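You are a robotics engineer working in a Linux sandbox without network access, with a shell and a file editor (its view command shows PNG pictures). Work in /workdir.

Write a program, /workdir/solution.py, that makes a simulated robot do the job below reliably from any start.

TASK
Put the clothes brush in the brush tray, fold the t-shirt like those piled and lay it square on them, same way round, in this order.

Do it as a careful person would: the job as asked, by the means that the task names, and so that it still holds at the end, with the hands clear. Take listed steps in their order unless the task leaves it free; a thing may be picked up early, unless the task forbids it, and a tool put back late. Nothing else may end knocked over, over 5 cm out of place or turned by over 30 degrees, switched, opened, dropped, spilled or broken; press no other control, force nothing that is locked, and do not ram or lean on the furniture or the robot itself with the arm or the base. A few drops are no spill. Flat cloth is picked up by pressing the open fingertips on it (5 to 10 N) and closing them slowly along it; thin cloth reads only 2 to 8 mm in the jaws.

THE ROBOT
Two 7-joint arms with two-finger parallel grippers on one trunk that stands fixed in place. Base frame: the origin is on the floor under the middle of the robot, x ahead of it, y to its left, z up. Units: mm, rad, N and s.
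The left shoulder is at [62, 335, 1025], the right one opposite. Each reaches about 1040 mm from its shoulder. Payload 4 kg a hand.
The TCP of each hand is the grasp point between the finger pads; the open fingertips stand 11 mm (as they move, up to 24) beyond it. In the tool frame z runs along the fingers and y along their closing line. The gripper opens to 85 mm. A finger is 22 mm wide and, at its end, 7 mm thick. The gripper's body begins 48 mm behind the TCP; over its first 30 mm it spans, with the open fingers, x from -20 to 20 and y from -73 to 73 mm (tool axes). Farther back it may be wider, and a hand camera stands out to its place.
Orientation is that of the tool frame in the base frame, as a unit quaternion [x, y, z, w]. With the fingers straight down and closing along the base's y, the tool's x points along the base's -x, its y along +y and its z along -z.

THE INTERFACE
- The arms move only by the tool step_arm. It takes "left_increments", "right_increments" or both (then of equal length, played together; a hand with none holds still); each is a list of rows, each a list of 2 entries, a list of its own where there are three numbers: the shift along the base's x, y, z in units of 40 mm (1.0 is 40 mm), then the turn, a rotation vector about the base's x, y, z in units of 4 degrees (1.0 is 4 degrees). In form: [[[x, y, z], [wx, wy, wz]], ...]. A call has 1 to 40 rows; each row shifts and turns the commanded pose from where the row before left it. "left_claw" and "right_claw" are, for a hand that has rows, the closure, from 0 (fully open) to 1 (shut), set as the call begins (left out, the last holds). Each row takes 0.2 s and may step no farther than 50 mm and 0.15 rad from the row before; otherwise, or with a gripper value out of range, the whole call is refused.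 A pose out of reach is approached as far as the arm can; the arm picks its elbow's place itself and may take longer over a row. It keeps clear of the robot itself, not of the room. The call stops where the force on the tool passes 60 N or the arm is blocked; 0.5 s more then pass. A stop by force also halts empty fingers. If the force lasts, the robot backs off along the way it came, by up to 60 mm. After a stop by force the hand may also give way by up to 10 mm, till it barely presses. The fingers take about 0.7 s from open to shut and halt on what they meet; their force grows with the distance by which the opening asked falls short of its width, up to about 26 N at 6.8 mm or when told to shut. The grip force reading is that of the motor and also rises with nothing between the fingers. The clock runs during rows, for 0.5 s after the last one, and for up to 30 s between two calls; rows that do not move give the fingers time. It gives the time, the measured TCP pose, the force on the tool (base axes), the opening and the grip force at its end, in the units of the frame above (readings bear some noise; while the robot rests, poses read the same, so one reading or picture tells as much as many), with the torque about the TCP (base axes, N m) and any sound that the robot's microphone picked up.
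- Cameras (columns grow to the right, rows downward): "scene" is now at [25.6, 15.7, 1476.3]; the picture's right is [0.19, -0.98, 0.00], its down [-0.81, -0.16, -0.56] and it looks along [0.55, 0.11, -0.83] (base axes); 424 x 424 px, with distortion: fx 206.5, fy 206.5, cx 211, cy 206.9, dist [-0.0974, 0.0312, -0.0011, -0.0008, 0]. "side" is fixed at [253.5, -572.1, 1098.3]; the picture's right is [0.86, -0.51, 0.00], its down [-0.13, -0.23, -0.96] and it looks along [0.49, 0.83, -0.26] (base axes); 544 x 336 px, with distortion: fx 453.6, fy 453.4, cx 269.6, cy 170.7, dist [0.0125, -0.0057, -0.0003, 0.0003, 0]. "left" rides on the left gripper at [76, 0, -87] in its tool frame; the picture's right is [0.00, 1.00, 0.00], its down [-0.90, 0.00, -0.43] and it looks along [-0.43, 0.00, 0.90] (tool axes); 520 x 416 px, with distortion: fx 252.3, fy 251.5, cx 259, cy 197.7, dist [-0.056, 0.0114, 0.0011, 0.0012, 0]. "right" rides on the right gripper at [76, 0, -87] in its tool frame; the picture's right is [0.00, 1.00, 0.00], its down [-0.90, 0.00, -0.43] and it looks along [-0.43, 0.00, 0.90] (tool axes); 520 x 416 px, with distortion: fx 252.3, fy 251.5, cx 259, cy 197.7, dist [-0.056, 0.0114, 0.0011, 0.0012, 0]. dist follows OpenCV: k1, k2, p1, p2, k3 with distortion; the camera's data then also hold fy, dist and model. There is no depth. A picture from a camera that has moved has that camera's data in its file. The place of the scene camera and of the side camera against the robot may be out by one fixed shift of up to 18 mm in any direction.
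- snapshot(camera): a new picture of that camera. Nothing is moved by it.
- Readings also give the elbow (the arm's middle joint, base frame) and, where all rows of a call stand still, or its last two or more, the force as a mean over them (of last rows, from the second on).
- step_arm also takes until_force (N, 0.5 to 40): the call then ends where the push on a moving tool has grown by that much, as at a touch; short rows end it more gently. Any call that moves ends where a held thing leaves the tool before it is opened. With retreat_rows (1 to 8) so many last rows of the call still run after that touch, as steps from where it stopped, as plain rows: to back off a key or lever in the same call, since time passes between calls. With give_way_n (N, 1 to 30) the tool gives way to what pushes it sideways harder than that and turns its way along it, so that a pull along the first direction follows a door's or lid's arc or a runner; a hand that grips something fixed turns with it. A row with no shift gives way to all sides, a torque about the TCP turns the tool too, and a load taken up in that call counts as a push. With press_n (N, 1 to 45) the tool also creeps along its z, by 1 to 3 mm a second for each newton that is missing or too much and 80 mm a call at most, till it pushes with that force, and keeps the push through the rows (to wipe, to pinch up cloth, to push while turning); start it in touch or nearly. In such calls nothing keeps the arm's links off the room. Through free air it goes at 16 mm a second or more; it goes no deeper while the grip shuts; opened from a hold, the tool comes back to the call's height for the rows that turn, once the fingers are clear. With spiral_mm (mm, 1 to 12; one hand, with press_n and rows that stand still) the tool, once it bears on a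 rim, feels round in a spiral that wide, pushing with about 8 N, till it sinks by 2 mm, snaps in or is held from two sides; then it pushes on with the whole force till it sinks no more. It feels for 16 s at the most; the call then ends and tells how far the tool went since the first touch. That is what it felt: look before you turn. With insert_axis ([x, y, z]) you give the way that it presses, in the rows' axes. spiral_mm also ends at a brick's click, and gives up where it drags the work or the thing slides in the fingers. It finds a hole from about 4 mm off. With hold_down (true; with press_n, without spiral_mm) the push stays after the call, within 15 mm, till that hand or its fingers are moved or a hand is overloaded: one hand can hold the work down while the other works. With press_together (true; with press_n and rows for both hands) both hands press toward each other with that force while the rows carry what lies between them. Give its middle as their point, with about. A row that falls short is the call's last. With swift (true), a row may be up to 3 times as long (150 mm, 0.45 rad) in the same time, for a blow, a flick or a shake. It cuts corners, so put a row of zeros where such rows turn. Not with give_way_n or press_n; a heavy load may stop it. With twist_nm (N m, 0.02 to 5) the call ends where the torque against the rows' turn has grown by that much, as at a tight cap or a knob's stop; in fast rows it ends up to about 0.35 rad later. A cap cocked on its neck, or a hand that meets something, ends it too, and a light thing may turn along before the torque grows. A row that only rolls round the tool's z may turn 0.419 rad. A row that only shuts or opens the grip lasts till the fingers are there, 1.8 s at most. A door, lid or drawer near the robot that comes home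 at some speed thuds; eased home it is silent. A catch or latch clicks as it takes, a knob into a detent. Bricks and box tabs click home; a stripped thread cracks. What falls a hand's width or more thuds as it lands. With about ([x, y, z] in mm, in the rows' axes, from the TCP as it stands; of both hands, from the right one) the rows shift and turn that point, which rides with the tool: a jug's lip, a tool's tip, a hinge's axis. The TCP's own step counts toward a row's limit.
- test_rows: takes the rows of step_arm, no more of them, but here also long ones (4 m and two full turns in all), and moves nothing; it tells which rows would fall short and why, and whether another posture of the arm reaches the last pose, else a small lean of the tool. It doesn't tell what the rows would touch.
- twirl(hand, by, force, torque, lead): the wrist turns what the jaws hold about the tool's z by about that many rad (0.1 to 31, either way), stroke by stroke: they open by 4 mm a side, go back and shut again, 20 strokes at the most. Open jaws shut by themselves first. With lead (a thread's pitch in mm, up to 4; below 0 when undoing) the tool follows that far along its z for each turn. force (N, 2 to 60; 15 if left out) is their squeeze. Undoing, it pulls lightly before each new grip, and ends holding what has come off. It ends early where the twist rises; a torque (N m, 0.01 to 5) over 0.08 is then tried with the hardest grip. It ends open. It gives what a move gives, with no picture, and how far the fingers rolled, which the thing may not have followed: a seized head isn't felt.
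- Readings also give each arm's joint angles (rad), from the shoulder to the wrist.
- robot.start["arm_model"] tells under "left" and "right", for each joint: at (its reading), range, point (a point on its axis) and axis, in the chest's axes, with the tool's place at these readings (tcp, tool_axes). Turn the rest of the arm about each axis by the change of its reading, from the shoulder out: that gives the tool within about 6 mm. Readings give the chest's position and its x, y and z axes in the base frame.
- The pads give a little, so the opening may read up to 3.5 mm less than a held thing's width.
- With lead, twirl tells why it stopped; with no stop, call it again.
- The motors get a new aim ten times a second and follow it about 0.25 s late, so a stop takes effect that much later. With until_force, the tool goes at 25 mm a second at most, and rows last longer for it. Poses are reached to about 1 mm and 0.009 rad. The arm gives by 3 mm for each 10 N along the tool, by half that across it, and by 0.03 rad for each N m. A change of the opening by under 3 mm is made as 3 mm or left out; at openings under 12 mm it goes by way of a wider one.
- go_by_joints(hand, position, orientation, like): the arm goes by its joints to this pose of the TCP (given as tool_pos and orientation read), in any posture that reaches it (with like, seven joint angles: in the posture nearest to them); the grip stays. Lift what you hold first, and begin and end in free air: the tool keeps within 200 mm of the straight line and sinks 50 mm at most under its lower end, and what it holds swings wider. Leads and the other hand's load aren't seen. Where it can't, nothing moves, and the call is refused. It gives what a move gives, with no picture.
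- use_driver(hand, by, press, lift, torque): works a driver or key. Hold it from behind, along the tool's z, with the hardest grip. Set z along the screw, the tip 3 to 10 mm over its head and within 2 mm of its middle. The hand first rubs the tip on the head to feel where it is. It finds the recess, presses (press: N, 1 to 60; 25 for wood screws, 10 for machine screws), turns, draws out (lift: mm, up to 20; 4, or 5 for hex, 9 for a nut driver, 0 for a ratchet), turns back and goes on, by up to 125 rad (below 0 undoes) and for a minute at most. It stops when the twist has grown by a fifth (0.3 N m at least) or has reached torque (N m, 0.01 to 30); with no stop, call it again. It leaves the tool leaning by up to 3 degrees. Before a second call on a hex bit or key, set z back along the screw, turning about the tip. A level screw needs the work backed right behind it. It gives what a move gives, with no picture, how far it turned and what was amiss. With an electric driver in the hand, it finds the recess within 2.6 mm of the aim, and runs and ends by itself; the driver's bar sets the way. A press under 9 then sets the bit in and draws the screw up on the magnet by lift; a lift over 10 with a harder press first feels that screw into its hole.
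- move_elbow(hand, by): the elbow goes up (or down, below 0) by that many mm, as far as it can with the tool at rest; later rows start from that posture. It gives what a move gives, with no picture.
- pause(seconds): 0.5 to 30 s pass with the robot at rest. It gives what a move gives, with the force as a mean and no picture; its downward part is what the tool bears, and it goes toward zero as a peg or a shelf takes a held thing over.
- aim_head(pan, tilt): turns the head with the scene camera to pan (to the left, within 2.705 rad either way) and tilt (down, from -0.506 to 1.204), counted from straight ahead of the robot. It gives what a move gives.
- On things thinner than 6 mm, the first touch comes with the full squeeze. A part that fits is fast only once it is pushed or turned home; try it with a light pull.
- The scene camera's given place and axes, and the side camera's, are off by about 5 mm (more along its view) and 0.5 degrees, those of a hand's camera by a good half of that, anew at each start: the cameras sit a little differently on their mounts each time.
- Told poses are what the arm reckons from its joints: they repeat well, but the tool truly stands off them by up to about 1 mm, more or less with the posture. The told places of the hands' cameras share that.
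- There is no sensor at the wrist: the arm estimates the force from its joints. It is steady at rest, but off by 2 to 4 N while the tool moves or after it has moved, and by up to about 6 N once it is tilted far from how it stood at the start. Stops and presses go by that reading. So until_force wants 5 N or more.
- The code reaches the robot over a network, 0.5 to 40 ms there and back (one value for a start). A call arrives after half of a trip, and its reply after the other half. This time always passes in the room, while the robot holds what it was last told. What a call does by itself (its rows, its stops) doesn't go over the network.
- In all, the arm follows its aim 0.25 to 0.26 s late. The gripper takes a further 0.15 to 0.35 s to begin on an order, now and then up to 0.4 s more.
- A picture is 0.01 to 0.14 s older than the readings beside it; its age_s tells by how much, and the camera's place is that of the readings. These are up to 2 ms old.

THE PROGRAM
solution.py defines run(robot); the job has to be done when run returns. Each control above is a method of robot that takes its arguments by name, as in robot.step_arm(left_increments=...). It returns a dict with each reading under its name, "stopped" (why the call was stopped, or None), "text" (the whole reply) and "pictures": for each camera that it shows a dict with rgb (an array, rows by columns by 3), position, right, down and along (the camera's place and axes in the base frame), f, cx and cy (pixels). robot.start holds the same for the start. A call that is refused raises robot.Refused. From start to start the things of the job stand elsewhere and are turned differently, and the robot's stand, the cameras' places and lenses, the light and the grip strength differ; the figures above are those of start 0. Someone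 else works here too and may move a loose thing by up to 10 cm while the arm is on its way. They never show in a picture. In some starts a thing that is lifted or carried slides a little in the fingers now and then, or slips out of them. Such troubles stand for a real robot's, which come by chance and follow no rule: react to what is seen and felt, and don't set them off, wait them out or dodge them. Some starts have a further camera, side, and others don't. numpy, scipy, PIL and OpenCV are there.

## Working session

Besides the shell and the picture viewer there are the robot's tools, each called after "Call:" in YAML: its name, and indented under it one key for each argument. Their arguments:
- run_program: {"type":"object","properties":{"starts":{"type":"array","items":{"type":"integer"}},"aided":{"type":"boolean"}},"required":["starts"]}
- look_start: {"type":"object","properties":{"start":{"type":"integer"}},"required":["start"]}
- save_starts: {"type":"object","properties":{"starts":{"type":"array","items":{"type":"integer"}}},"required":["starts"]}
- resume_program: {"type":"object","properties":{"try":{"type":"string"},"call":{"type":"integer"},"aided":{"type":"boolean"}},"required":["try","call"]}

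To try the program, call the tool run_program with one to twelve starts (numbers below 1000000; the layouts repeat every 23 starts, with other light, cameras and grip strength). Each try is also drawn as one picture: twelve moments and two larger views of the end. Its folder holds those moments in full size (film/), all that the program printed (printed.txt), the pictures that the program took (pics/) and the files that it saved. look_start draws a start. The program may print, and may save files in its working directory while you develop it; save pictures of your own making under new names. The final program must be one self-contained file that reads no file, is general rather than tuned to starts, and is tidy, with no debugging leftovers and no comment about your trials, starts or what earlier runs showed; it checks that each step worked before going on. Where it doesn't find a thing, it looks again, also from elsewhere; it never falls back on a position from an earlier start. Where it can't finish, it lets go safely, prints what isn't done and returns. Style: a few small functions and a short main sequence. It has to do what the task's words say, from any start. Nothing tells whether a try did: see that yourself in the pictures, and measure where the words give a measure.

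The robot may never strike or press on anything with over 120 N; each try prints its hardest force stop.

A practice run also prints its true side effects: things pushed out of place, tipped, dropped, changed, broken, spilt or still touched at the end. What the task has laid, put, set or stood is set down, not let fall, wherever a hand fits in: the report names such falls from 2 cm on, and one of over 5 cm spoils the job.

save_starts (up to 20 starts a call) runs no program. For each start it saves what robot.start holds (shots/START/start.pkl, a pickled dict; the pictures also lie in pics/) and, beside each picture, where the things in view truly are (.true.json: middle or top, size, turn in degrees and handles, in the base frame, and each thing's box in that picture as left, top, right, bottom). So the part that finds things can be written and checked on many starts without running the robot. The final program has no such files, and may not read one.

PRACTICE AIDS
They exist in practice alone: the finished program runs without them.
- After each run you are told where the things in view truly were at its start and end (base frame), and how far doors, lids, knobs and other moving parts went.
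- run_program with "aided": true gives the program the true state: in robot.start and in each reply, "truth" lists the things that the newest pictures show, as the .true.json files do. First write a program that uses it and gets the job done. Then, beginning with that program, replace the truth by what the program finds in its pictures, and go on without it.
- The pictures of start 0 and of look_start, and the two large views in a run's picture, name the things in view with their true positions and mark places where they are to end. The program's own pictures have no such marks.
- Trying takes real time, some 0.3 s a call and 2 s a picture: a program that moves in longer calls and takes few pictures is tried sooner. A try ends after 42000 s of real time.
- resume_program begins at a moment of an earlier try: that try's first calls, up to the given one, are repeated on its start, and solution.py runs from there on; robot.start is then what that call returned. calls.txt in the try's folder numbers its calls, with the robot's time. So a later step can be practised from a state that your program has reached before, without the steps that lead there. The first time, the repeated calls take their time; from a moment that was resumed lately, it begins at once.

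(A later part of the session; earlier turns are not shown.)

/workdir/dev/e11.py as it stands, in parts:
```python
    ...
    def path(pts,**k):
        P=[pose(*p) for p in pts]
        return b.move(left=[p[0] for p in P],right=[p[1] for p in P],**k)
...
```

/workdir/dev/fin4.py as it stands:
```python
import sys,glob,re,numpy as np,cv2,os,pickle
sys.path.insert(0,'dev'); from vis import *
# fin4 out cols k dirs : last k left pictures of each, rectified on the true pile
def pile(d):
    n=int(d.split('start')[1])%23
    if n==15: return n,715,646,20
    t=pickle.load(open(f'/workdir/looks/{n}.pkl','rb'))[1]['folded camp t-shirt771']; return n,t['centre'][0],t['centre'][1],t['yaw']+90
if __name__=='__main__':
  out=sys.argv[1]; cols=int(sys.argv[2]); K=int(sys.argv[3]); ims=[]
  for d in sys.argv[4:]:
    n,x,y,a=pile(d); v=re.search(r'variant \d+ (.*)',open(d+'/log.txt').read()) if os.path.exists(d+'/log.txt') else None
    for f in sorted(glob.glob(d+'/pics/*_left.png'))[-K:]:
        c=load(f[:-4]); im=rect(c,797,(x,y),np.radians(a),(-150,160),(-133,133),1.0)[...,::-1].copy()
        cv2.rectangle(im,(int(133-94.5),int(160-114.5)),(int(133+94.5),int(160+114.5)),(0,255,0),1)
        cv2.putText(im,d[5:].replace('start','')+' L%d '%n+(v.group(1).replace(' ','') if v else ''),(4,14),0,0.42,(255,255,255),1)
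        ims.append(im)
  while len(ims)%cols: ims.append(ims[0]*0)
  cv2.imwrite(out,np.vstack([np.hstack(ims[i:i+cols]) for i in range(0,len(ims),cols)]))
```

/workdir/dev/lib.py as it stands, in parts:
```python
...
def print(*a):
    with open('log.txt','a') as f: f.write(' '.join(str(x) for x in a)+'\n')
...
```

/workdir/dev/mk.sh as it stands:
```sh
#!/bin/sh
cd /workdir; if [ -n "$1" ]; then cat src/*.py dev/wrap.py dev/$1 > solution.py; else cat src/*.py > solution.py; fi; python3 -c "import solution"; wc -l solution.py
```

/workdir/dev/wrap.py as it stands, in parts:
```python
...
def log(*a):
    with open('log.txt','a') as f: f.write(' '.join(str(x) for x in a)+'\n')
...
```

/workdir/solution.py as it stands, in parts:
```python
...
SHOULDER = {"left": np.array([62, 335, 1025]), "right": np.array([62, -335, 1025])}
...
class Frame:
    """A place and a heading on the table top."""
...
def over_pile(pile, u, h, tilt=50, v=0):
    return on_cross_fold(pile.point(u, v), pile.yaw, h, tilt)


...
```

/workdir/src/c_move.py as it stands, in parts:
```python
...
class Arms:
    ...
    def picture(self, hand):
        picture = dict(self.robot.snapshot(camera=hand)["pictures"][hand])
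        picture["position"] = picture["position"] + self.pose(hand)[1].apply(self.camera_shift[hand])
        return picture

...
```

View /workdir/pics/f.png

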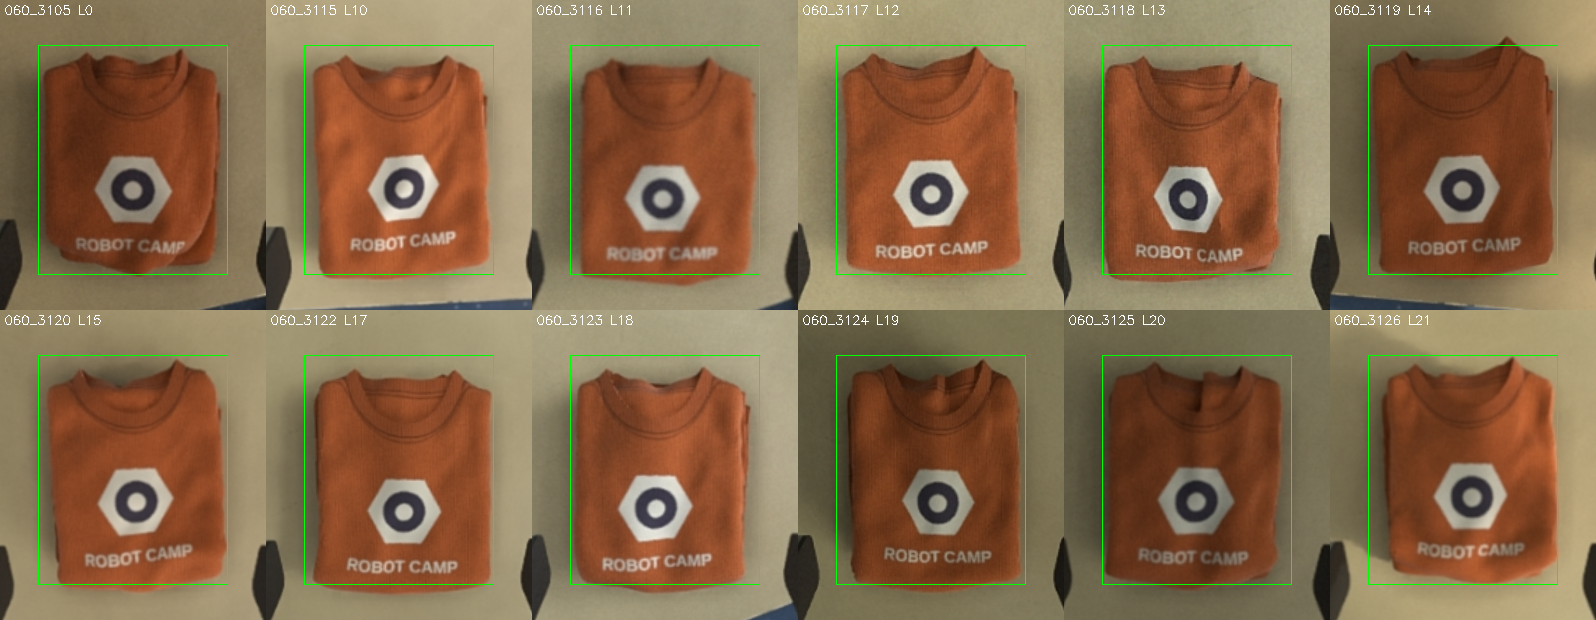

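```bash
cd /workdir && python3 - <<'E'
import cv2,numpy as np,glob,sys
sys.path.insert(0,'dev'); sys.path.insert(0,'.')
def m(out,fs,cols):
    ims=[]
    for f in fs:
        im=cv2.imread(f); cv2.putText(im,f.split('/')[1][9:]+' '+f.split('/')[-1],(4,16),0,.5,(255,255,255),1); ims.append(im)
    while len(ims)%cols: ims.append(ims[0]*0)
    cv2.imwrite(out,np.vstack([np.hstack(ims[i:i+cols]) for i in range(0,len(ims),cols)]))
fs=sorted(glob.glob('runs/060_start3105/pics/*t.png'))
print(fs[-8:])
m('pics/a.png',fs[-7:-2]+fs[-1:],3)
m('pics/b.png',[f'runs/060_start3123/pics/{n}_right.png' for n in '023 034 036 041 053 058'.split()],3)
from fin4 import pile
import solution as S
for n in range(23):
    _,x,y,a=pile(f'start{n}'); P=S.Frame((x,y),a)
    T=[]
    for pl in [(175,168)]+S.PILE_LAY+[(-130,118,38)]:
        p,ax=S.over_pile(P,*pl); w=p-ax.apply([0,0,309.5])
        T.append((round(np.degrees(np.arccos(-ax.apply([0,0,1])[2]))),round(np.linalg.norm(w-S.SHOULDER['left']))))
    print(n,x,y,a,T)
E
ls -d runs/*_start0 runs/*_start23 runs/*_start46 runs/*_start69 runs/*_start2300 runs/*_start2323 2>/dev/null | tr '\n' ' '
```

```text
['runs/060_start3105/pics/072_right.png', 'runs/060_start3105/pics/075_left.png', 'runs/060_start3105/pics/095_right.png', 'runs/060_start3105/pics/099_right.png', 'runs/060_start3105/pics/106_left.png', 'runs/060_start3105/pics/114_left.png', 'runs/060_start3105/pics/122_left.png', 'runs/060_start3105/pics/129_left.png']
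0 538.0 631.0 0.0 [(50, 504), (50, 454), (50, 426), (50, 400), (50, 374), (50, 338), (38, 341)]
1 612.0 612.0 4.0 [(50, 551), (50, 495), (50, 462), (50, 432), (50, 399), (50, 349), (38, 346)]
2 645.0 635.0 17.0 [(50, 585), (50, 522), (50, 486), (50, 452), (50, 415), (50, 353), (38, 345)]
3 650.0 598.0 27.0 [(50, 572), (50, 508), (50, 471), (50, 436), (50, 397), (50, 333), (38, 324)]
4 627.0 575.0 13.0 [(50, 544), (50, 481), (50, 445), (50, 410), (50, 373), (50, 311), (38, 305)]
5 656.0 536.0 11.0 [(50, 556), (50, 493), (50, 456), (50, 422), (50, 383), (50, 320), (38, 313)]
6 555.0 557.0 27.0 [(50, 470), (50, 407), (50, 370), (50, 334), (50, 294), (39, 277), (29, 279)]
7 679.0 577.0 4.0 [(50, 594), (50, 535), (50, 500), (50, 468), (50, 433), (50, 377), (38, 370)]
8 676.0 617.0 -9.0 [(50, 618), (50, 569), (50, 541), (50, 516), (50, 490), (50, 450), (38, 448)]
9 637.0 567.0 -9.0 [(50, 561), (50, 510), (50, 482), (50, 455), (50, 428), (50, 387), (38, 387)]
10 563.0 695.0 7.0 [(50, 556), (50, 504), (50, 474), (50, 446), (50, 417), (50, 374), (38, 373)]
11 630.0 507.0 -13.0 [(50, 534), (50, 483), (50, 454), (50, 426), (50, 399), (50, 358), (38, 359)]
12 648.0 581.0 -3.0 [(50, 572), (50, 518), (50, 487), (50, 457), (50, 427), (50, 379), (38, 376)]
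13 691.0 628.0 -8.0 [(50, 635), (50, 585), (50, 557), (50, 532), (50, 505), (50, 464), (38, 461)]
14 658.0 522.0 4.0 [(50, 555), (50, 494), (50, 459), (50, 425), (50, 388), (50, 329), (38, 323)]
15 715 646 20 [(50, 651), (50, 587), (50, 550), (50, 516), (50, 477), (50, 413), (38, 402)]
16 627.0 537.0 -1.0 [(50, 534), (50, 477), (50, 444), (50, 412), (50, 379), (50, 327), (38, 324)]
17 687.0 576.0 -15.0 [(50, 614), (50, 567), (50, 541), (50, 517), (50, 492), (50, 456), (38, 455)]
18 690.0 614.0 -21.0 [(50, 640), (50, 601), (50, 580), (50, 560), (50, 541), (50, 516), (38, 517)]
19 682.0 546.0 32.0 [(50, 585), (50, 524), (50, 488), (50, 455), (50, 418), (50, 358), (38, 351)]
20 636.0 602.0 9.0 [(50, 565), (50, 504), (50, 469), (50, 437), (50, 401), (50, 344), (38, 338)]
21 704.0 580.0 8.0 [(50, 617), (50, 555), (50, 519), (50, 486), (50, 449), (50, 389), (38, 380)]
22 591.0 711.0 11.0 [(50, 585), (50, 529), (50, 497), (50, 468), (50, 436), (50, 387), (38, 383)]
runs/003_start0 runs/004_start0 runs/005_start0 runs/006_start0 runs/007_start0 runs/008_start0 runs/009_start0 runs/012_start0 runs/013_start0 runs/015_start0 runs/016_start0 runs/017_start0 runs/019_start0 runs/020_start0 runs/021_start0 runs/022_start0 runs/023_start0 runs/024_start0 runs/025_start0 runs/026_start0 runs/027_start0 runs/028_start2300 runs/032_start0 runs/034_start0 runs/034_start23 runs/039_start46 
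```

View /workdir/pics/a.png

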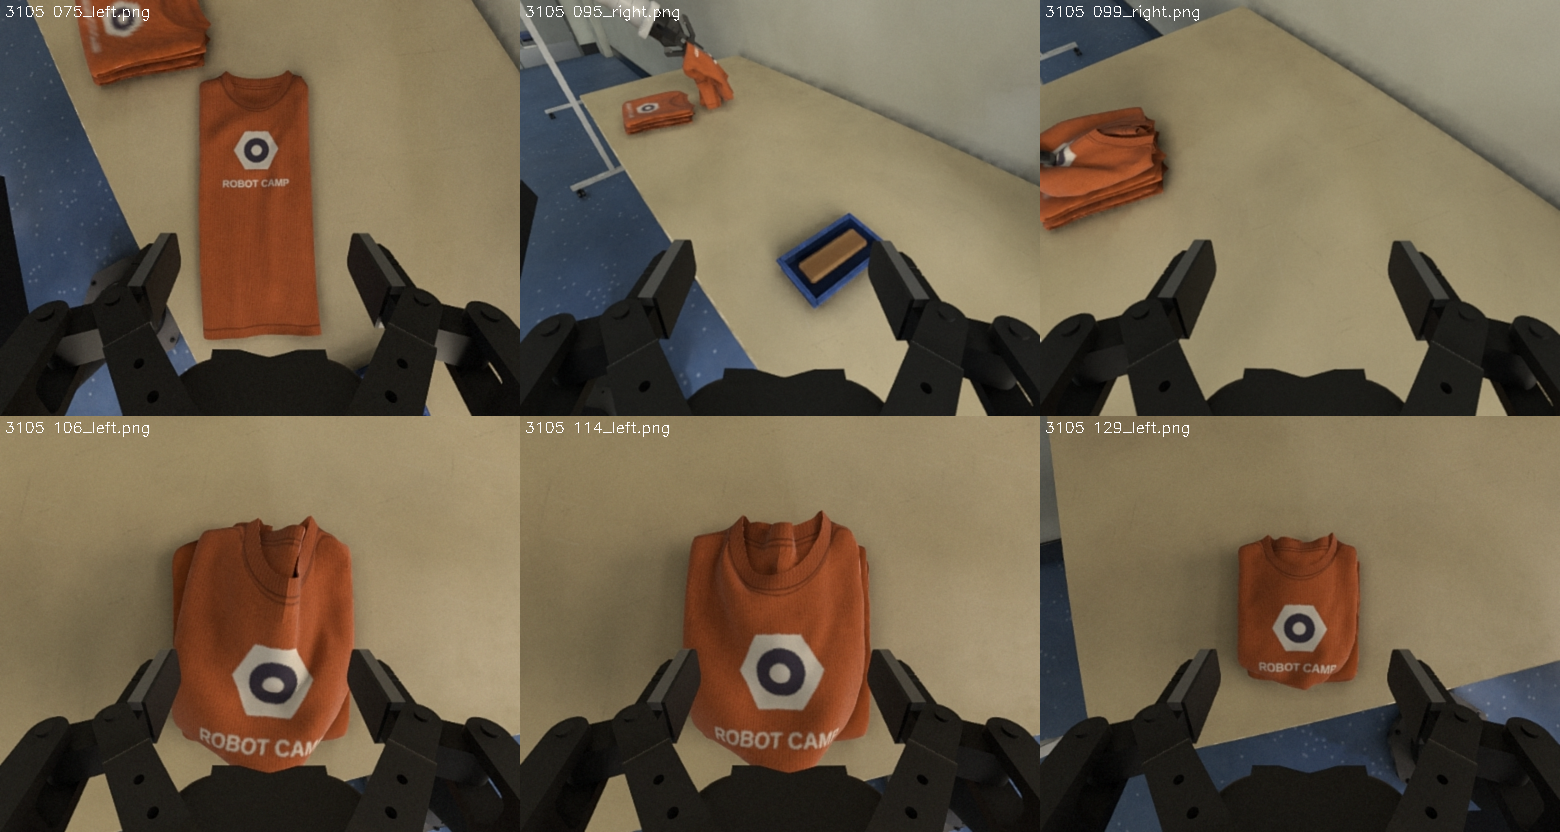

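View /workdir/pics/b.png

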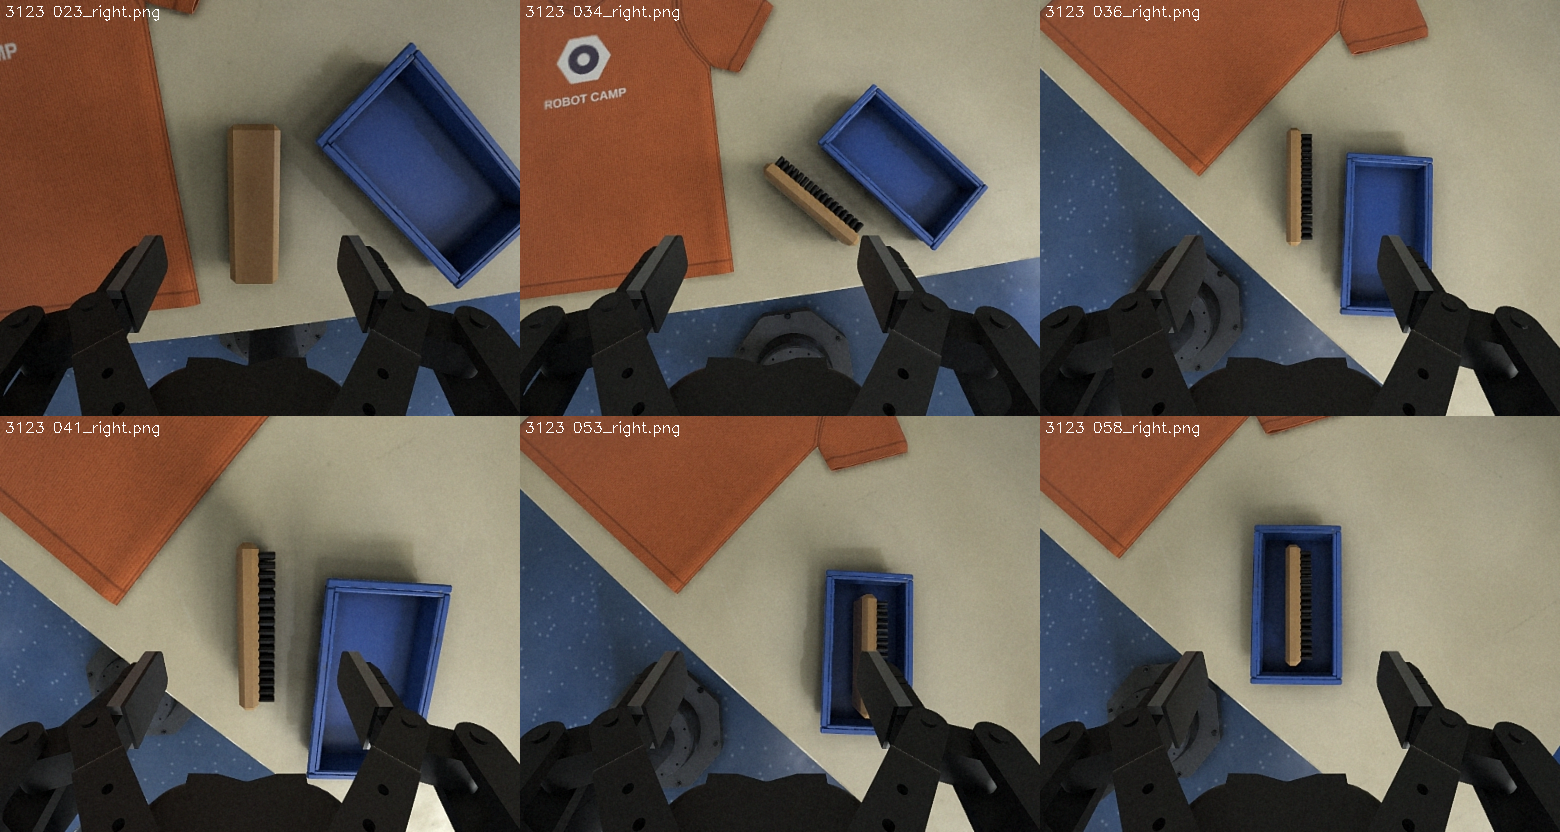

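```bash
cd /workdir && cat > dev/y1.py <<'E'
def variant(n):
    global carry
    log('variant',n,'-')
    c=carry
    def carry(arms,ways,step,turn_step=0.13):
        c(arms,ways,step,turn_step)
        if len(ways)==1: arms.picture('right')
E
dev/mk.sh y1.py; cat dev/sum.py; cat dev/fin6.py; ls src; ls runs | tr '\n' ' ' | tail -c 2500
```

```text
694 solution.py
import glob,re,sys,numpy as np
def T(l): return dict(eval('['+l.split('truth')[1].rsplit(')',1)[0].replace(') (','),(')+')]'))
for d in sys.argv[1:]:
    L=open(d+'/log.txt').read().split('\n'); pr=open(d+'/printed.txt').read().strip()
    try:
        a=T(L[[k for k,l in enumerate(L) if l.startswith('follow')][0]-1]); j=[k for k,l in enumerate(L) if l.startswith('OVERHANG')][0]; b=T(L[j-1])
        k=[k for k,l in enumerate(L) if l.startswith('FINAL')][0]; c=T(L[k-1])
        w=re.findall(r' w([\d.]+) g',[l for l in L if l.startswith('pinch_middle/fold')][-1])[0]
        print(d[9:].ljust(10),L[0][8:].ljust(12),'w',w,'hang',a['own_corners'][0][2],a['own_corners'][1][2],a['neck'][2],'| laid',b['own_corners'][0][0],b['own_corners'][1][0],b['neck'][0],'oh',L[j][9:],'| end',c['own_corners'][0][:2],c['own_corners'][1][:2],c['neck'][:2],c['centre'][:2],*L[k-1].split()[-2:],'|',';'.join(l[7:].replace(' None','') for l in L if l.startswith('COLLAR')),pr)
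    except Exception as e: print(d,'ERR',e,pr)
import sys,glob,re,numpy as np,cv2,os
sys.path.insert(0,'dev'); from vis import *; from fin4 import pile
# as laid and at the end
ims=[]
for d in sys.argv[1:]:
    n,x,y,a=pile(d); C=re.findall(r'COLLAR (.*)',open(d+'/log.txt').read()); F=sorted(glob.glob(d+'/pics/*_left.png'))
    for f in (F[-len(C)],F[-1]):
        im=rect(load(f[:-4]),797,(x,y),np.radians(a),(-135,145),(-115,115),1.15)[...,::-1].copy()
        cv2.rectangle(im,(18,26),(182,226),(0,255,0),1)
        cv2.putText(im,d[9:].replace('start','')+(' end' if f==F[-1] else ' laid'),(4,14),0,0.45,(255,255,255),1); ims.append(im)
while len(ims)%8: ims.append(ims[0]*0)
cv2.imwrite('pics/f.png',np.vstack([np.hstack(ims[i:i+8]) for i in range(0,len(ims),8)]))
a_head.py
b_see.py
c_move.py
d_brush.py
e_shirt.py
f_main.py
10 027_start11 027_start13 027_start14 027_start18 027_start19 027_start21 027_start22 027_start3 027_start6 027_start8 028_start2300 028_start2305 028_start2309 028_start2311 028_start2314 028_start900007 029_start21 030_start21 032_start0 032_start11 032_start14 032_start19 032_start34 032_start37 032_start42 032_start57 032_start60 032_start65 033_start11 033_start14 033_start19 033_start31 033_start34 033_start37 033_start42 033_start54 033_start57 033_start60 033_start65 033_start8 034_start0 034_start15 034_start18 034_start19 034_start22 034_start23 034_start28 034_start34 034_start37 034_start45 034_start5 034_start65 035_start65 036_start11 036_start14 036_start19 036_start31 036_start34 036_start37 036_start42 036_start54 036_start57 036_start60 036_start65 036_start8 037_start65 038_start65 039_start14 039_start19 039_start31 039_start34 039_start37 039_start38 039_start41 039_start42 039_start46 039_start56 039_start65 039_start8 040_start1 040_start12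 040_start14 040_start2 040_start3 040_start37 040_start4 040_start41 040_start5 040_start56 040_start7 040_start9 041_start12 041_start13 041_start16 041_start17 041_start20 041_start21 041_start22 041_start3 041_start37 041_start41 041_start5 041_start56 042_start16 042_start17 042_start20 042_start21 042_start22 042_start3 042_start37 042_start41 042_start44 042_start51 042_start56 042_start64 043_start17 043_start70 043_start71 043_start72 043_start75 043_start76 043_start78 043_start80 043_start81 043_start82 043_start84 043_start88 044_start72 045_start72 046_start3000 046_start3001 046_start3002 046_start3003 046_start3004 046_start3005 046_start3006 046_start3007 046_start3008 046_start3009 046_start3010 046_start3011 047_start3006 048_start12 048_start3 048_start3000 048_start3001 048_start3003 048_start3005 048_start3006 048_start3008 048_start3009 048_start37 048_start72 048_start78 049_start3006 050_start3006 051_start3011 052_start3006 053_start3006 054_start3006 055_start3006 056_start3006 057_start12 057_start17 057_start3000 057_start3005 057_start3006 057_start3008 057_start3011 057_start37 057_start41 057_start5 057_start72 057_start78 058_start3006 059_start3012 059_start3013 059_start3014 059_start3015 059_start3016 059_start3017 059_start3018 059_start3019 059_start3020 059_start3021 059_start3022 059_start3029 060_start3105 060_start3115 060_start3116 060_start3117 060_start3118 060_start3119 060_start3120 060_start3122 060_start3123 060_start3124 060_start3125 060_start3126 
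```

Call:
run_program:
  starts: [0,23,46,69,3013,3105]
  aided: true

```text
start 0: the program ran to its end; ended at 197 s after 111 calls; force stops 0; side effects: none; picture: runs/061_start0/film.png
truly, at the start (base frame, mm): clothes brush middle [692.0, 77.0, 754.0], turned 13.0 degrees; brush tray top [717.0, -78.0, 744.0], turned 9.0 degrees; orange camp t-shirt middle [704.0, 292.0, 742.0], its own corners (two of the hem, then the upper outer ends) [[441.0, 403.0, 742.0], [515.0, 78.0, 742.0], [872.0, 71.0, 743.0], [760.0, 563.0, 743.0]], the middle of its top edge [901.0, 337.0, 742.0], 100% lying open; folded camp t-shirt middle [538.0, 631.0, 771.0], turned -90.0 degrees; folded camp t-shirt middle [537.0, 620.0, 750.0], turned -92.0 degrees; brush tray middle [717.0, -78.0, 754.0], turned 9.0 degrees
truly, at the end (base frame, mm): clothes brush middle [716.0, -77.0, 758.0], turned 10.0 degrees; brush tray top [717.0, -78.0, 744.0], turned 9.0 degrees; orange camp t-shirt middle [516.0, 632.0, 795.0], its own corners (two of the hem, then the upper outer ends) [[607.0, 630.0, 794.0], [642.0, 590.0, 787.0], [546.0, 691.0, 798.0], [538.0, 562.0, 787.0]], the middle of its top edge [624.0, 638.0, 792.0], 25% lying open; folded camp t-shirt middle [538.0, 631.0, 771.0], turned -90.0 degrees; folded camp t-shirt middle [537.0, 620.0, 750.0], turned -92.0 degrees; brush tray middle [717.0, -78.0, 754.0], turned 9.0 degrees

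start 23: the program ran to its end; ended at 196 s after 119 calls; force stops 0; side effects: none; picture: runs/061_start23/film.png
truly, at the start (base frame, mm): clothes brush middle [692.0, 77.0, 754.0], turned 13.0 degrees; brush tray top [717.0, -77.0, 744.0], turned 9.0 degrees; orange camp t-shirt middle [704.0, 292.0, 742.0], its own corners (two of the hem, then the upper outer ends) [[441.0, 403.0, 742.0], [515.0, 79.0, 742.0], [872.0, 72.0, 743.0], [759.0, 564.0, 743.0]], the middle of its top edge [901.0, 337.0, 742.0], 100% lying open; brush tray middle [717.0, -77.0, 754.0], turned 9.0 degrees
truly, at the end (base frame, mm): clothes brush middle [717.0, -75.0, 758.0], turned 8.0 degrees; brush tray top [716.0, -69.0, 744.0], turned 8.0 degrees; orange camp t-shirt middle [520.0, 638.0, 795.0], its own corners (two of the hem, then the upper outer ends) [[608.0, 670.0, 803.0], [646.0, 640.0, 795.0], [545.0, 697.0, 802.0], [552.0, 575.0, 792.0]], the middle of its top edge [632.0, 638.0, 798.0], 26% lying open; folded camp t-shirt middle [538.0, 631.0, 771.0], turned -90.0 degrees; folded camp t-shirt middle [537.0, 620.0, 750.0], turned -92.0 degrees; brush tray middle [716.0, -69.0, 754.0], turned 8.0 degrees

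start 46: the program ran to its end; ended at 171 s after 97 calls; force stops 0; side effects: none; picture: runs/061_start46/film.png
truly, at the start (base frame, mm): clothes brush middle [692.0, 77.0, 754.0], turned 13.0 degrees; brush tray top [717.0, -77.0, 744.0], turned 9.0 degrees; orange camp t-shirt middle [704.0, 292.0, 742.0], its own corners (two of the hem, then the upper outer ends) [[441.0, 403.0, 742.0], [515.0, 79.0, 742.0], [872.0, 72.0, 743.0], [759.0, 564.0, 743.0]], the middle of its top edge [901.0, 337.0, 742.0], 100% lying open; folded camp t-shirt middle [538.0, 631.0, 771.0], turned -90.0 degrees; brush tray middle [717.0, -77.0, 754.0], turned 9.0 degrees; folded camp t-shirt middle [537.0, 620.0, 750.0], turned -92.0 degrees
truly, at the end (base frame, mm): clothes brush middle [719.0, -78.0, 758.0], turned 10.0 degrees; brush tray top [717.0, -77.0, 744.0], turned 9.0 degrees; orange camp t-shirt middle [518.0, 631.0, 796.0], its own corners (two of the hem, then the upper outer ends) [[621.0, 642.0, 798.0], [622.0, 635.0, 788.0], [561.0, 683.0, 802.0], [534.0, 554.0, 783.0]], the middle of its top edge [631.0, 622.0, 799.0], 25% lying open; folded camp t-shirt middle [538.0, 631.0, 771.0], turned -90.0 degrees; folded camp t-shirt middle [537.0, 620.0, 750.0], turned -92.0 degrees; brush tray middle [717.0, -77.0, 754.0], turned 9.0 degrees

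start 69: the program ran to its end; ended at 181 s after 104 calls; force stops 0; side effects: none; picture: runs/061_start69/film.png
truly, at the start (base frame, mm): clothes brush middle [692.0, 77.0, 754.0], turned 13.0 degrees; brush tray top [717.0, -77.0, 744.0], turned 9.0 degrees; orange camp t-shirt middle [704.0, 292.0, 742.0], its own corners (two of the hem, then the upper outer ends) [[441.0, 403.0, 742.0], [515.0, 79.0, 742.0], [872.0, 72.0, 743.0], [759.0, 564.0, 743.0]], the middle of its top edge [901.0, 337.0, 742.0], 100% lying open; brush tray middle [717.0, -77.0, 754.0], turned 9.0 degrees
truly, at the end (base frame, mm): clothes brush middle [718.0, -77.0, 758.0], turned 9.0 degrees; brush tray top [717.0, -77.0, 744.0], turned 9.0 degrees; orange camp t-shirt middle [512.0, 634.0, 794.0], its own corners (two of the hem, then the upper outer ends) [[608.0, 636.0, 801.0], [635.0, 600.0, 795.0], [538.0, 693.0, 796.0], [539.0, 564.0, 791.0]], the middle of its top edge [623.0, 646.0, 799.0], 26% lying open; folded camp t-shirt middle [538.0, 631.0, 771.0], turned -90.0 degrees; folded camp t-shirt middle [537.0, 620.0, 750.0], turned -92.0 degrees; brush tray middle [717.0, -77.0, 754.0], turned 9.0 degrees

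start 3013: the program ran to its end; ended at 199 s after 111 calls; force stops 0; side effects: none; picture: runs/061_start3013/film.png
truly, at the start (base frame, mm): clothes brush middle [692.0, 77.0, 754.0], turned 13.0 degrees; brush tray top [717.0, -78.0, 744.0], turned 9.0 degrees; orange camp t-shirt middle [704.0, 292.0, 742.0], its own corners (two of the hem, then the upper outer ends) [[441.0, 403.0, 742.0], [515.0, 78.0, 742.0], [872.0, 71.0, 743.0], [760.0, 563.0, 743.0]], the middle of its top edge [901.0, 337.0, 742.0], 100% lying open; folded camp t-shirt middle [538.0, 631.0, 771.0], turned -90.0 degrees; folded camp t-shirt middle [537.0, 620.0, 750.0], turned -92.0 degrees; brush tray middle [717.0, -78.0, 754.0], turned 9.0 degrees
truly, at the end (base frame, mm): clothes brush middle [717.0, -77.0, 758.0], turned 8.0 degrees; brush tray top [717.0, -78.0, 744.0], turned 9.0 degrees; orange camp t-shirt middle [519.0, 632.0, 794.0], its own corners (two of the hem, then the upper outer ends) [[607.0, 622.0, 799.0], [630.0, 610.0, 792.0], [551.0, 688.0, 797.0], [547.0, 566.0, 792.0]], the middle of its top edge [628.0, 638.0, 784.0], 27% lying open; folded camp t-shirt middle [538.0, 631.0, 771.0], turned -90.0 degrees; folded camp t-shirt middle [537.0, 620.0, 750.0], turned -92.0 degrees; brush tray middle [717.0, -78.0, 754.0], turned 9.0 degrees

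start 3105: the program ran to its end; ended at 201 s after 111 calls; force stops 0; side effects: none; picture: runs/061_start3105/film.png
truly, at the start (base frame, mm): clothes brush middle [692.0, 77.0, 754.0], turned 13.0 degrees; brush tray top [717.0, -77.0, 744.0], turned 9.0 degrees; orange camp t-shirt middle [704.0, 292.0, 742.0], its own corners (two of the hem, then the upper outer ends) [[441.0, 403.0, 742.0], [515.0, 79.0, 742.0], [872.0, 72.0, 743.0], [759.0, 564.0, 743.0]], the middle of its top edge [901.0, 337.0, 742.0], 100% lying open; folded camp t-shirt middle [538.0, 631.0, 771.0], turned -90.0 degrees; folded camp t-shirt middle [537.0, 620.0, 750.0], turned -92.0 degrees; brush tray middle [717.0, -77.0, 754.0], turned 9.0 degrees
truly, at the end (base frame, mm): clothes brush middle [717.0, -77.0, 758.0], turned 8.0 degrees; brush tray top [717.0, -77.0, 744.0], turned 9.0 degrees; orange camp t-shirt middle [526.0, 641.0, 796.0], its own corners (two of the hem, then the upper outer ends) [[613.0, 699.0, 793.0], [638.0, 637.0, 792.0], [549.0, 699.0, 793.0], [550.0, 586.0, 793.0]], the middle of its top edge [638.0, 641.0, 794.0], 25% lying open; folded camp t-shirt middle [539.0, 636.0, 771.0], turned -87.0 degrees; folded camp t-shirt middle [539.0, 623.0, 750.0], turned -89.0 degrees; brush tray middle [717.0, -77.0, 754.0], turned 9.0 degrees
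```

```bash
cd /workdir; dev/mk.sh; cmp solution.py dev/solution_059.py && echo clean restored; python3 dev/sum.py runs/061_*; python3 dev/sum.py runs/057_*; python3 dev/fin6.py runs/061_*; grep -n -A60 '^pile ' runs/061_start3105/log.txt | cut -c1-230
```

```text
609 solution.py
clean restored
start0     0 -          w 8.0 hang 25 2 27 | laid 76 111 88 oh 8 | end [69, -1] [104, -41] [86, 7] [-22, 1] 814.0 0.25 | 2/12 29;5/15;0/4;0/3 
start23    23 -         w 8.4 hang 29 1 26 | laid 77 118 97 oh 9 | end [70, 39] [108, 9] [94, 7] [-18, 7] 816.0 0.26 | -4/-14;6/5;5/8 
start3013  -1 -         w 7.6 hang 29 2 22 | laid 75 97 100 oh 6 | end [69, -9] [92, -21] [90, 7] [-19, 1] 813.0 0.27 | 2/6 -14;3/10;-1/3;0/6 
start3105  -1 -         w 7.0 hang 24 2 30 | laid 84 104 99 oh 5 | end [77, 59] [99, -4] [99, 0] [-13, 6] 818.0 0.25 | -1/-11 -11.5;13/14;11/6;10/12 
start46    46 -         w 7.2 hang 17 9 24 | laid 91 92 98 oh 8 | end [83, 11] [84, 4] [93, -9] [-20, 0] 816.0 0.25 | -5/-9;-5/-6 
start69    -1 -         w 8.0 hang 27 1 34 | laid 77 105 90 oh 8 | end [70, 5] [97, -31] [85, 15] [-26, 3] 817.0 0.26 | 4/10 6;4/7;2/10 
start12    12 -         w 8.0 hang 28 1 38 | laid 80 99 87 oh 0 | end [81, -18] [97, -18] [91, -2] [-18, -3] 815.0 0.25 | -1/-1 -1.5;-6/-10;-4/-6 
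start17    17 -         w 6.5 hang 27 7 2 | laid 79 99 109 oh 12 | end [67, 5] [87, -12] [96, 2] [-11, 5] 819.0 0.26 | 5/5;6/10 
start3000  -1 -         w 6.7 hang 29 26 21 | laid 73 75 97 oh 0 | end [74, -7] [74, 8] [94, -3] [-17, 2] 815.0 0.26 | 0/-2;0/0 
start3005  -1 -         w 6.8 hang 21 16 23 | laid 84 89 99 oh 1 | end [85, -7] [89, -10] [99, -3] [-12, -1] 813.0 0.26 | -1/-3;0/-1 
runs/057_start3006 ERR list index out of range Not done: the brush can't be found
start3008  -1 -         w 7.7 hang 28 2 23 | laid 74 100 96 oh 4 | end [74, -9] [97, -31] [96, 4] [-14, -1] 813.0 0.26 | 6/19 19.5;7/24;-1/2;-1/6 
start3011  -1 -         w 6.8 hang 29 1 28 | laid 79 99 100 oh 4 | end [79, -2] [99, -21] [102, 2] [-9, 0] 817.0 0.25 | 3/9 -19;7/23 23.0;5/14;1/5;0/7 
start37    37 -         w 7.3 hang 31 1 21 | laid 75 104 94 oh 0 | end [74, -10] [105, -31] [97, 0] [-15, 1] 813.0 0.26 | 0/-1;-1/-1 
start41    41 -         w 8.8 hang 29 2 25 | laid 78 110 94 oh 5 | end [72, -12] [104, -39] [95, 14] [-13, -2] 814.0 0.26 | 9/26;0/2;-1/10 
start5     5 -          w 7.5 hang 31 2 24 | laid 75 117 98 oh 1 | end [76, -14] [116, -53] [101, 5] [-11, -4] 814.0 0.25 | 3/8;-4/-1;-1/2 
start72    -1 -         w 8.1 hang 27 2 41 | laid 82 101 87 oh 4 | end [83, -12] [99, -33] [92, 14] [-17, -1] 814.0 0.25 | 4/17 1;4/11;1/6;0/9 
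start78    -1 -         w 7.8 hang 28 10 25 | laid 77 90 95 oh 0 | end [77, -4] [89, 2] [95, 10] [-16, -1] 813.0 0.26 | 1/4;0/8 
79:pile [537. 632. 740.] 0.0
80-shift {'left': array([-1.18218253, -2.40459455, -0.69911829]), 'right': array([ 0.99404488, -1.7178249 ,  0.56672115])}
81-snap right picture fold_onto_pile fold_onto_pile
82-   truth ('own_corners', [[34, -544, 2], [71, -565, 1], [80, -211, 6], [190, -255, 1]]) ('neck', [165, -146, 2]) ('centre', [108, -338, 7]) 765.0 0.54
83-look_from/find t=107.5 wall=556  | l [638.4, 225.9, 1040.7] F[-2.6, -2.1, 0.8] w85.0 g0.0 q[0.8, 0.9, 1.1, 1.0, -0.2, 1.5, -1.3]
84-snap left picture look_from find
85-   truth ('own_corners', [[34, -544, 2], [71, -565, 1], [80, -211, 6], [190, -255, 1]]) ('neck', [165, -146, 2]) ('centre', [108, -338, 7]) 765.0 0.54
86-  see folded strip 0.95 [585.  71.] 74.5 err [-6.8  3.8] -0.1
87-  STRIP w [174, 179, 184, 183, 179, 178, 176] mid [-3.0, 1.5, 3.0, 1.5, 0.5, 1.0, -1.0] u 1 479 logo -2.6 flaps [[12, 17, 2], [2, -24, 1], [345, 61, 6], [332, -56, 1], [430, -3, 2]] 765.0
88-pinch_middle/fold_onto_pile t=112.6 wall=562  | l [641.0, 270.6, 799.4] F[0.9, -1.1, 1.8] w85.0 g0.1 q[0.3, 0.9, 0.4, 1.3, -0.3, 1.0, 0.4]
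89-pinch_middle/fold_onto_pile t=113.8 wall=569  | l [643.2, 279.1, 759.5] F[-1.7, -2.3, 3.2] w85.0 g0.1 q[0.3, 1.0, 0.4, 1.3, -0.3, 0.9, 0.4]
90-grip/pinch_middle t=115.5 wall=598  | l [645.3, 279.5, 762.1] F[-0.6, -1.4, 9.7] w62.4 g2.6 q[0.3, 1.0, 0.4, 1.3, -0.3, 0.9, 0.4]
91-grip/pinch_middle t=117.4 wall=631  | l [645.3, 280.1, 766.4] F[-0.5, 0.2, 8.0] w41.7 g1.2 q[0.3, 1.0, 0.4, 1.3, -0.3, 0.9, 0.4]
92-grip/pinch_middle t=118.9 wall=658  | l [645.3, 279.8, 768.8] F[-0.4, 0.0, 8.2] w19.9 g1.0 q[0.3, 1.0, 0.4, 1.3, -0.3, 0.9, 0.4]
93-pinch_middle/fold_onto_pile t=119.9 wall=673 stopped in row 2 (left hand): the held thing left the tool; the commanded pose is now the  | l [638.3, 270.9, 799.2] F[1.5, 0.0, -0.3] w19.5 g0.0 q[0.3, 0.9, 0.4, 1.3, -0.3, 1.0, 0.4
94-grip/pinch_middle t=121.5 wall=685  | l [638.3, 270.9, 799.0] F[1.5, 0.0, -0.3] w85.0 g0.1 q[0.3, 0.9, 0.4, 1.3, -0.3, 1.0, 0.4]
95-pinch_middle/fold_onto_pile t=122.6 wall=693  | l [640.1, 271.2, 758.8] F[-0.1, 0.3, -0.1] w85.0 g0.0 q[0.3, 1.0, 0.4, 1.3, -0.3, 0.9, 0.4]
96-grip/pinch_middle t=124.1 wall=723  | l [643.0, 270.7, 761.8] F[2.1, -0.2, 9.8] w64.4 g3.3 q[0.3, 1.0, 0.4, 1.3, -0.3, 0.9, 0.4]
97-grip/pinch_middle t=126.2 wall=772  | l [643.7, 272.2, 766.6] F[2.5, 1.3, 9.3] w41.3 g1.7 q[0.3, 1.0, 0.4, 1.3, -0.3, 0.9, 0.4]
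98-grip/pinch_middle t=131.9 wall=928  | l [642.3, 271.9, 769.2] F[2.3, 0.9, 7.3] w7.0 g14.1 q[0.3, 0.9, 0.4, 1.3, -0.3, 0.9, 0.4]
99-pinch_middle/fold_onto_pile t=133.0 wall=954  | l [638.3, 270.9, 810.0] F[0.8, -0.3, -1.1] w7.0 g13.7 q[0.3, 0.9, 0.4, 1.3, -0.3, 1.0, 0.4]
100-fold_onto_pile/fold_onto_pile t=134.7 wall=991  | l [640.9, 271.6, 937.0] F[-0.5, -1.8, 1.4] w6.6 g13.5 q[0.3, 0.7, 0.4, 1.1, -0.3, 1.3, 0.3]
101-snap right picture fold_onto_pile fold_onto_pile
102-   truth ('own_corners', [[79, -336, 31], [114, -383, 5], [55, -336, 96], [150, -387, 112]]) ('neck', [123, -331, 19]) ('centre', [104, -362, 126]) 971.0 0.11
103-fold_onto_pile/fold_onto_pile t=138.7 wall=1082  | l [640.8, 271.7, 937.2] F[-0.3, -2.1, 1.0] w6.6 g12.8 q[0.1, 0.7, 0.1, 1.1, -0.0, 1.3, 1.5]
104-snap right picture fold_onto_pile fold_onto_pile
105-   truth ('own_corners', [[118, -334, 30], [83, -378, 4], [110, -308, 94], [86, -411, 112]]) ('neck', [139, -373, 20]) ('centre', [100, -361, 125]) 971.0 0.11
106-fold_onto_pile/fold_onto_pile t=144.2 wall=1226  | l [694.2, 631.4, 923.2] F[0.7, -3.2, 2.1] w6.6 g13.0 q[-1.1, 0.9, -0.9, 1.6, 0.7, 0.1, 1.7]
107-snap right picture fold_onto_pile fold_onto_pile
108-   truth ('own_corners', [[215, 23, 24], [162, -12, 2], [198, 46, 90], [157, -32, 98]]) ('neck', [238, -21, 30]) ('centre', [175, 2, 114]) 946.0 0.13
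109-snap right picture fold_onto_pile fold_onto_pile
110-   truth ('own_corners', [[215, 23, 24], [162, -12, 2], [197, 46, 90], [157, -32, 98]]) ('neck', [236, -21, 30]) ('centre', [175, 2, 114]) 946.0 0.13
111-follow 0.0
112-fold_onto_pile/fold_onto_pile t=146.6 wall=1290  | l [526.0, 631.3, 854.5] F[3.2, -0.7, 2.9] w6.6 g13.0 q[-1.5, 0.9, -0.8, 2.1, 0.8, -0.2, 1.8]
113-snap right picture fold_onto_pile fold_onto_pile
114-   truth ('own_corners', [[140, 41, 49], [151, -15, 24], [75, 52, 61], [57, -50, 53]]) ('neck', [159, -14, 60]) ('centre', [46, 2, 72]) 877.0 0.22
115-fold_onto_pile/fold_onto_pile t=147.9 wall=1338  | l [461.9, 631.0, 815.3] F[1.3, -1.8, 1.3] w6.6 g13.4 q[-1.6, 0.9, -0.7, 2.2, 0.9, -0.3, 1.9]
116-snap right picture fold_onto_pile fold_onto_pile
117-   truth ('own_corners', [[84, 39, 67], [104, -6, 59], [18, 53, 64], [7, -57, 53]]) ('neck', [99, -17, 82]) ('centre', [-9, 1, 60]) 837.0 0.23
118-release_on_pile t=150.7 wall=1444  | r [740.7, 242.2, 1004.8] F[1.1, -0.1, -3.4] w85.0 g0.0 q[0.4, 1.1, -0.6, 0.8, 0.0, 0.5, 0.6]
119-snap right picture release_on_pile
120-   truth ('own_corners', [[84, 39, 66], [104, -6, 59], [18, 53, 63], [7, -57, 53]]) ('neck', [99, -16, 81]) ('centre', [-10, 1, 60]) 838.0 0.23
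121-OVERHANG 5
122-release_on_pile t=154.1 wall=1541  | r [550.8, -189.3, 1037.6] F[0.6, 1.7, -1.6] w85.0 g0.0 q[-1.1, 1.1, -1.5, 2.0, 0.1, 0.3, 1.2]
123-release_on_pile t=154.8 wall=1563  | l [457.1, 631.2, 815.2] F[2.3, -0.5, 2.2] w6.6 g13.2 q[-1.6, 0.9, -0.7, 2.2, 0.9, -0.3, 1.9]
124-snap right picture release_on_pile
125-   truth ('own_corners', [[79, 38, 67], [99, -6, 59], [13, 53, 64], [2, -57, 53]]) ('neck', [93, -17, 82]) ('centre', [-14, 1, 60]) 837.0 0.23
126-release_on_pile t=156.6 wall=1595  | l [470.0, 631.4, 830.2] F[-0.5, -0.8, 0.1] w55.4 g0.0 q[-1.6, 0.9, -0.7, 2.2, 0.9, -0.3, 1.8]
127-release_on_pile t=158.7 wall=1616  | l [430.5, 631.0, 943.0] F[0.0, -0.7, 1.5] w55.4 g0.1 q[-1.5, 0.7, -1.2, 1.7, 0.6, 0.9, 1.7]
128-look_from/smooth_top t=161.9 wall=1620  | l [515.6, 631.0, 910.5] F[1.7, -1.6, 2.0] w85.0 g0.0 q[-1.3, 0.6, -0.8, 1.8, 0.2, 0.4, 0.6]
129-snap left picture look_from smooth_top
130-   truth ('own_corners', [[80, 40, 66], [99, -6, 59], [15, 53, 62], [2, -58, 52]]) ('neck', [97, -15, 75]) ('centre', [-14, 1, 60]) 832.0 0.24
131-COLLAR -1/-11 -11.5
132-stroke/smooth_top t=164.3 wall=1635  | l [587.6, 622.4, 819.1] F[-1.3, -1.8, 4.6] w28.1 g0.2 q[-0.7, 0.9, -0.4, 1.2, 0.4, 1.1, 0.3]
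133-stroke/smooth_top t=165.7 wall=1667  | l [587.5, 623.1, 816.8] F[-1.4, -3.5, 4.0] w46.8 g0.0 q[-0.7, 1.0, -0.4, 1.2, 0.4, 1.1, 0.3]
134-stroke/smooth_top t=167.2 wall=1701  | l [587.3, 623.5, 812.6] F[-1.0, -4.2, 4.4] w65.9 g0.0 q[-0.7, 1.0, -0.4, 1.2, 0.4, 1.1, 0.3]
135-stroke/smooth_top t=168.1 wall=1723  | l [587.2, 624.2, 806.0] F[-1.6, -2.2, 4.0] w84.6 g0.1 q[-0.7, 1.0, -0.4, 1.2, 0.4, 1.1, 0.3]
136-stroke/smooth_top t=170.0 wall=1745  | l [587.5, 624.5, 880.1] F[1.0, -1.0, 2.7] w84.6 g0.1 q[-0.7, 0.9, -0.4, 1.1, 0.3, 1.2, 0.3]
137-look_from/smooth_top t=171.5 wall=1746  | l [515.7, 631.6, 910.7] F[1.1, -0.8, 0.5] w84.6 g0.0 q[-1.3, 0.6, -0.8, 1.8, 0.2, 0.4, 0.6]
138-snap left picture look_from smooth_top
139-   truth ('own_corners', [[78, 58, 61], [98, 1, 58], [13, 65, 59], [8, -47, 52]]) ('neck', [97, 0, 63]) ('centre', [-13, 7, 59]) 831.0 0.25
```

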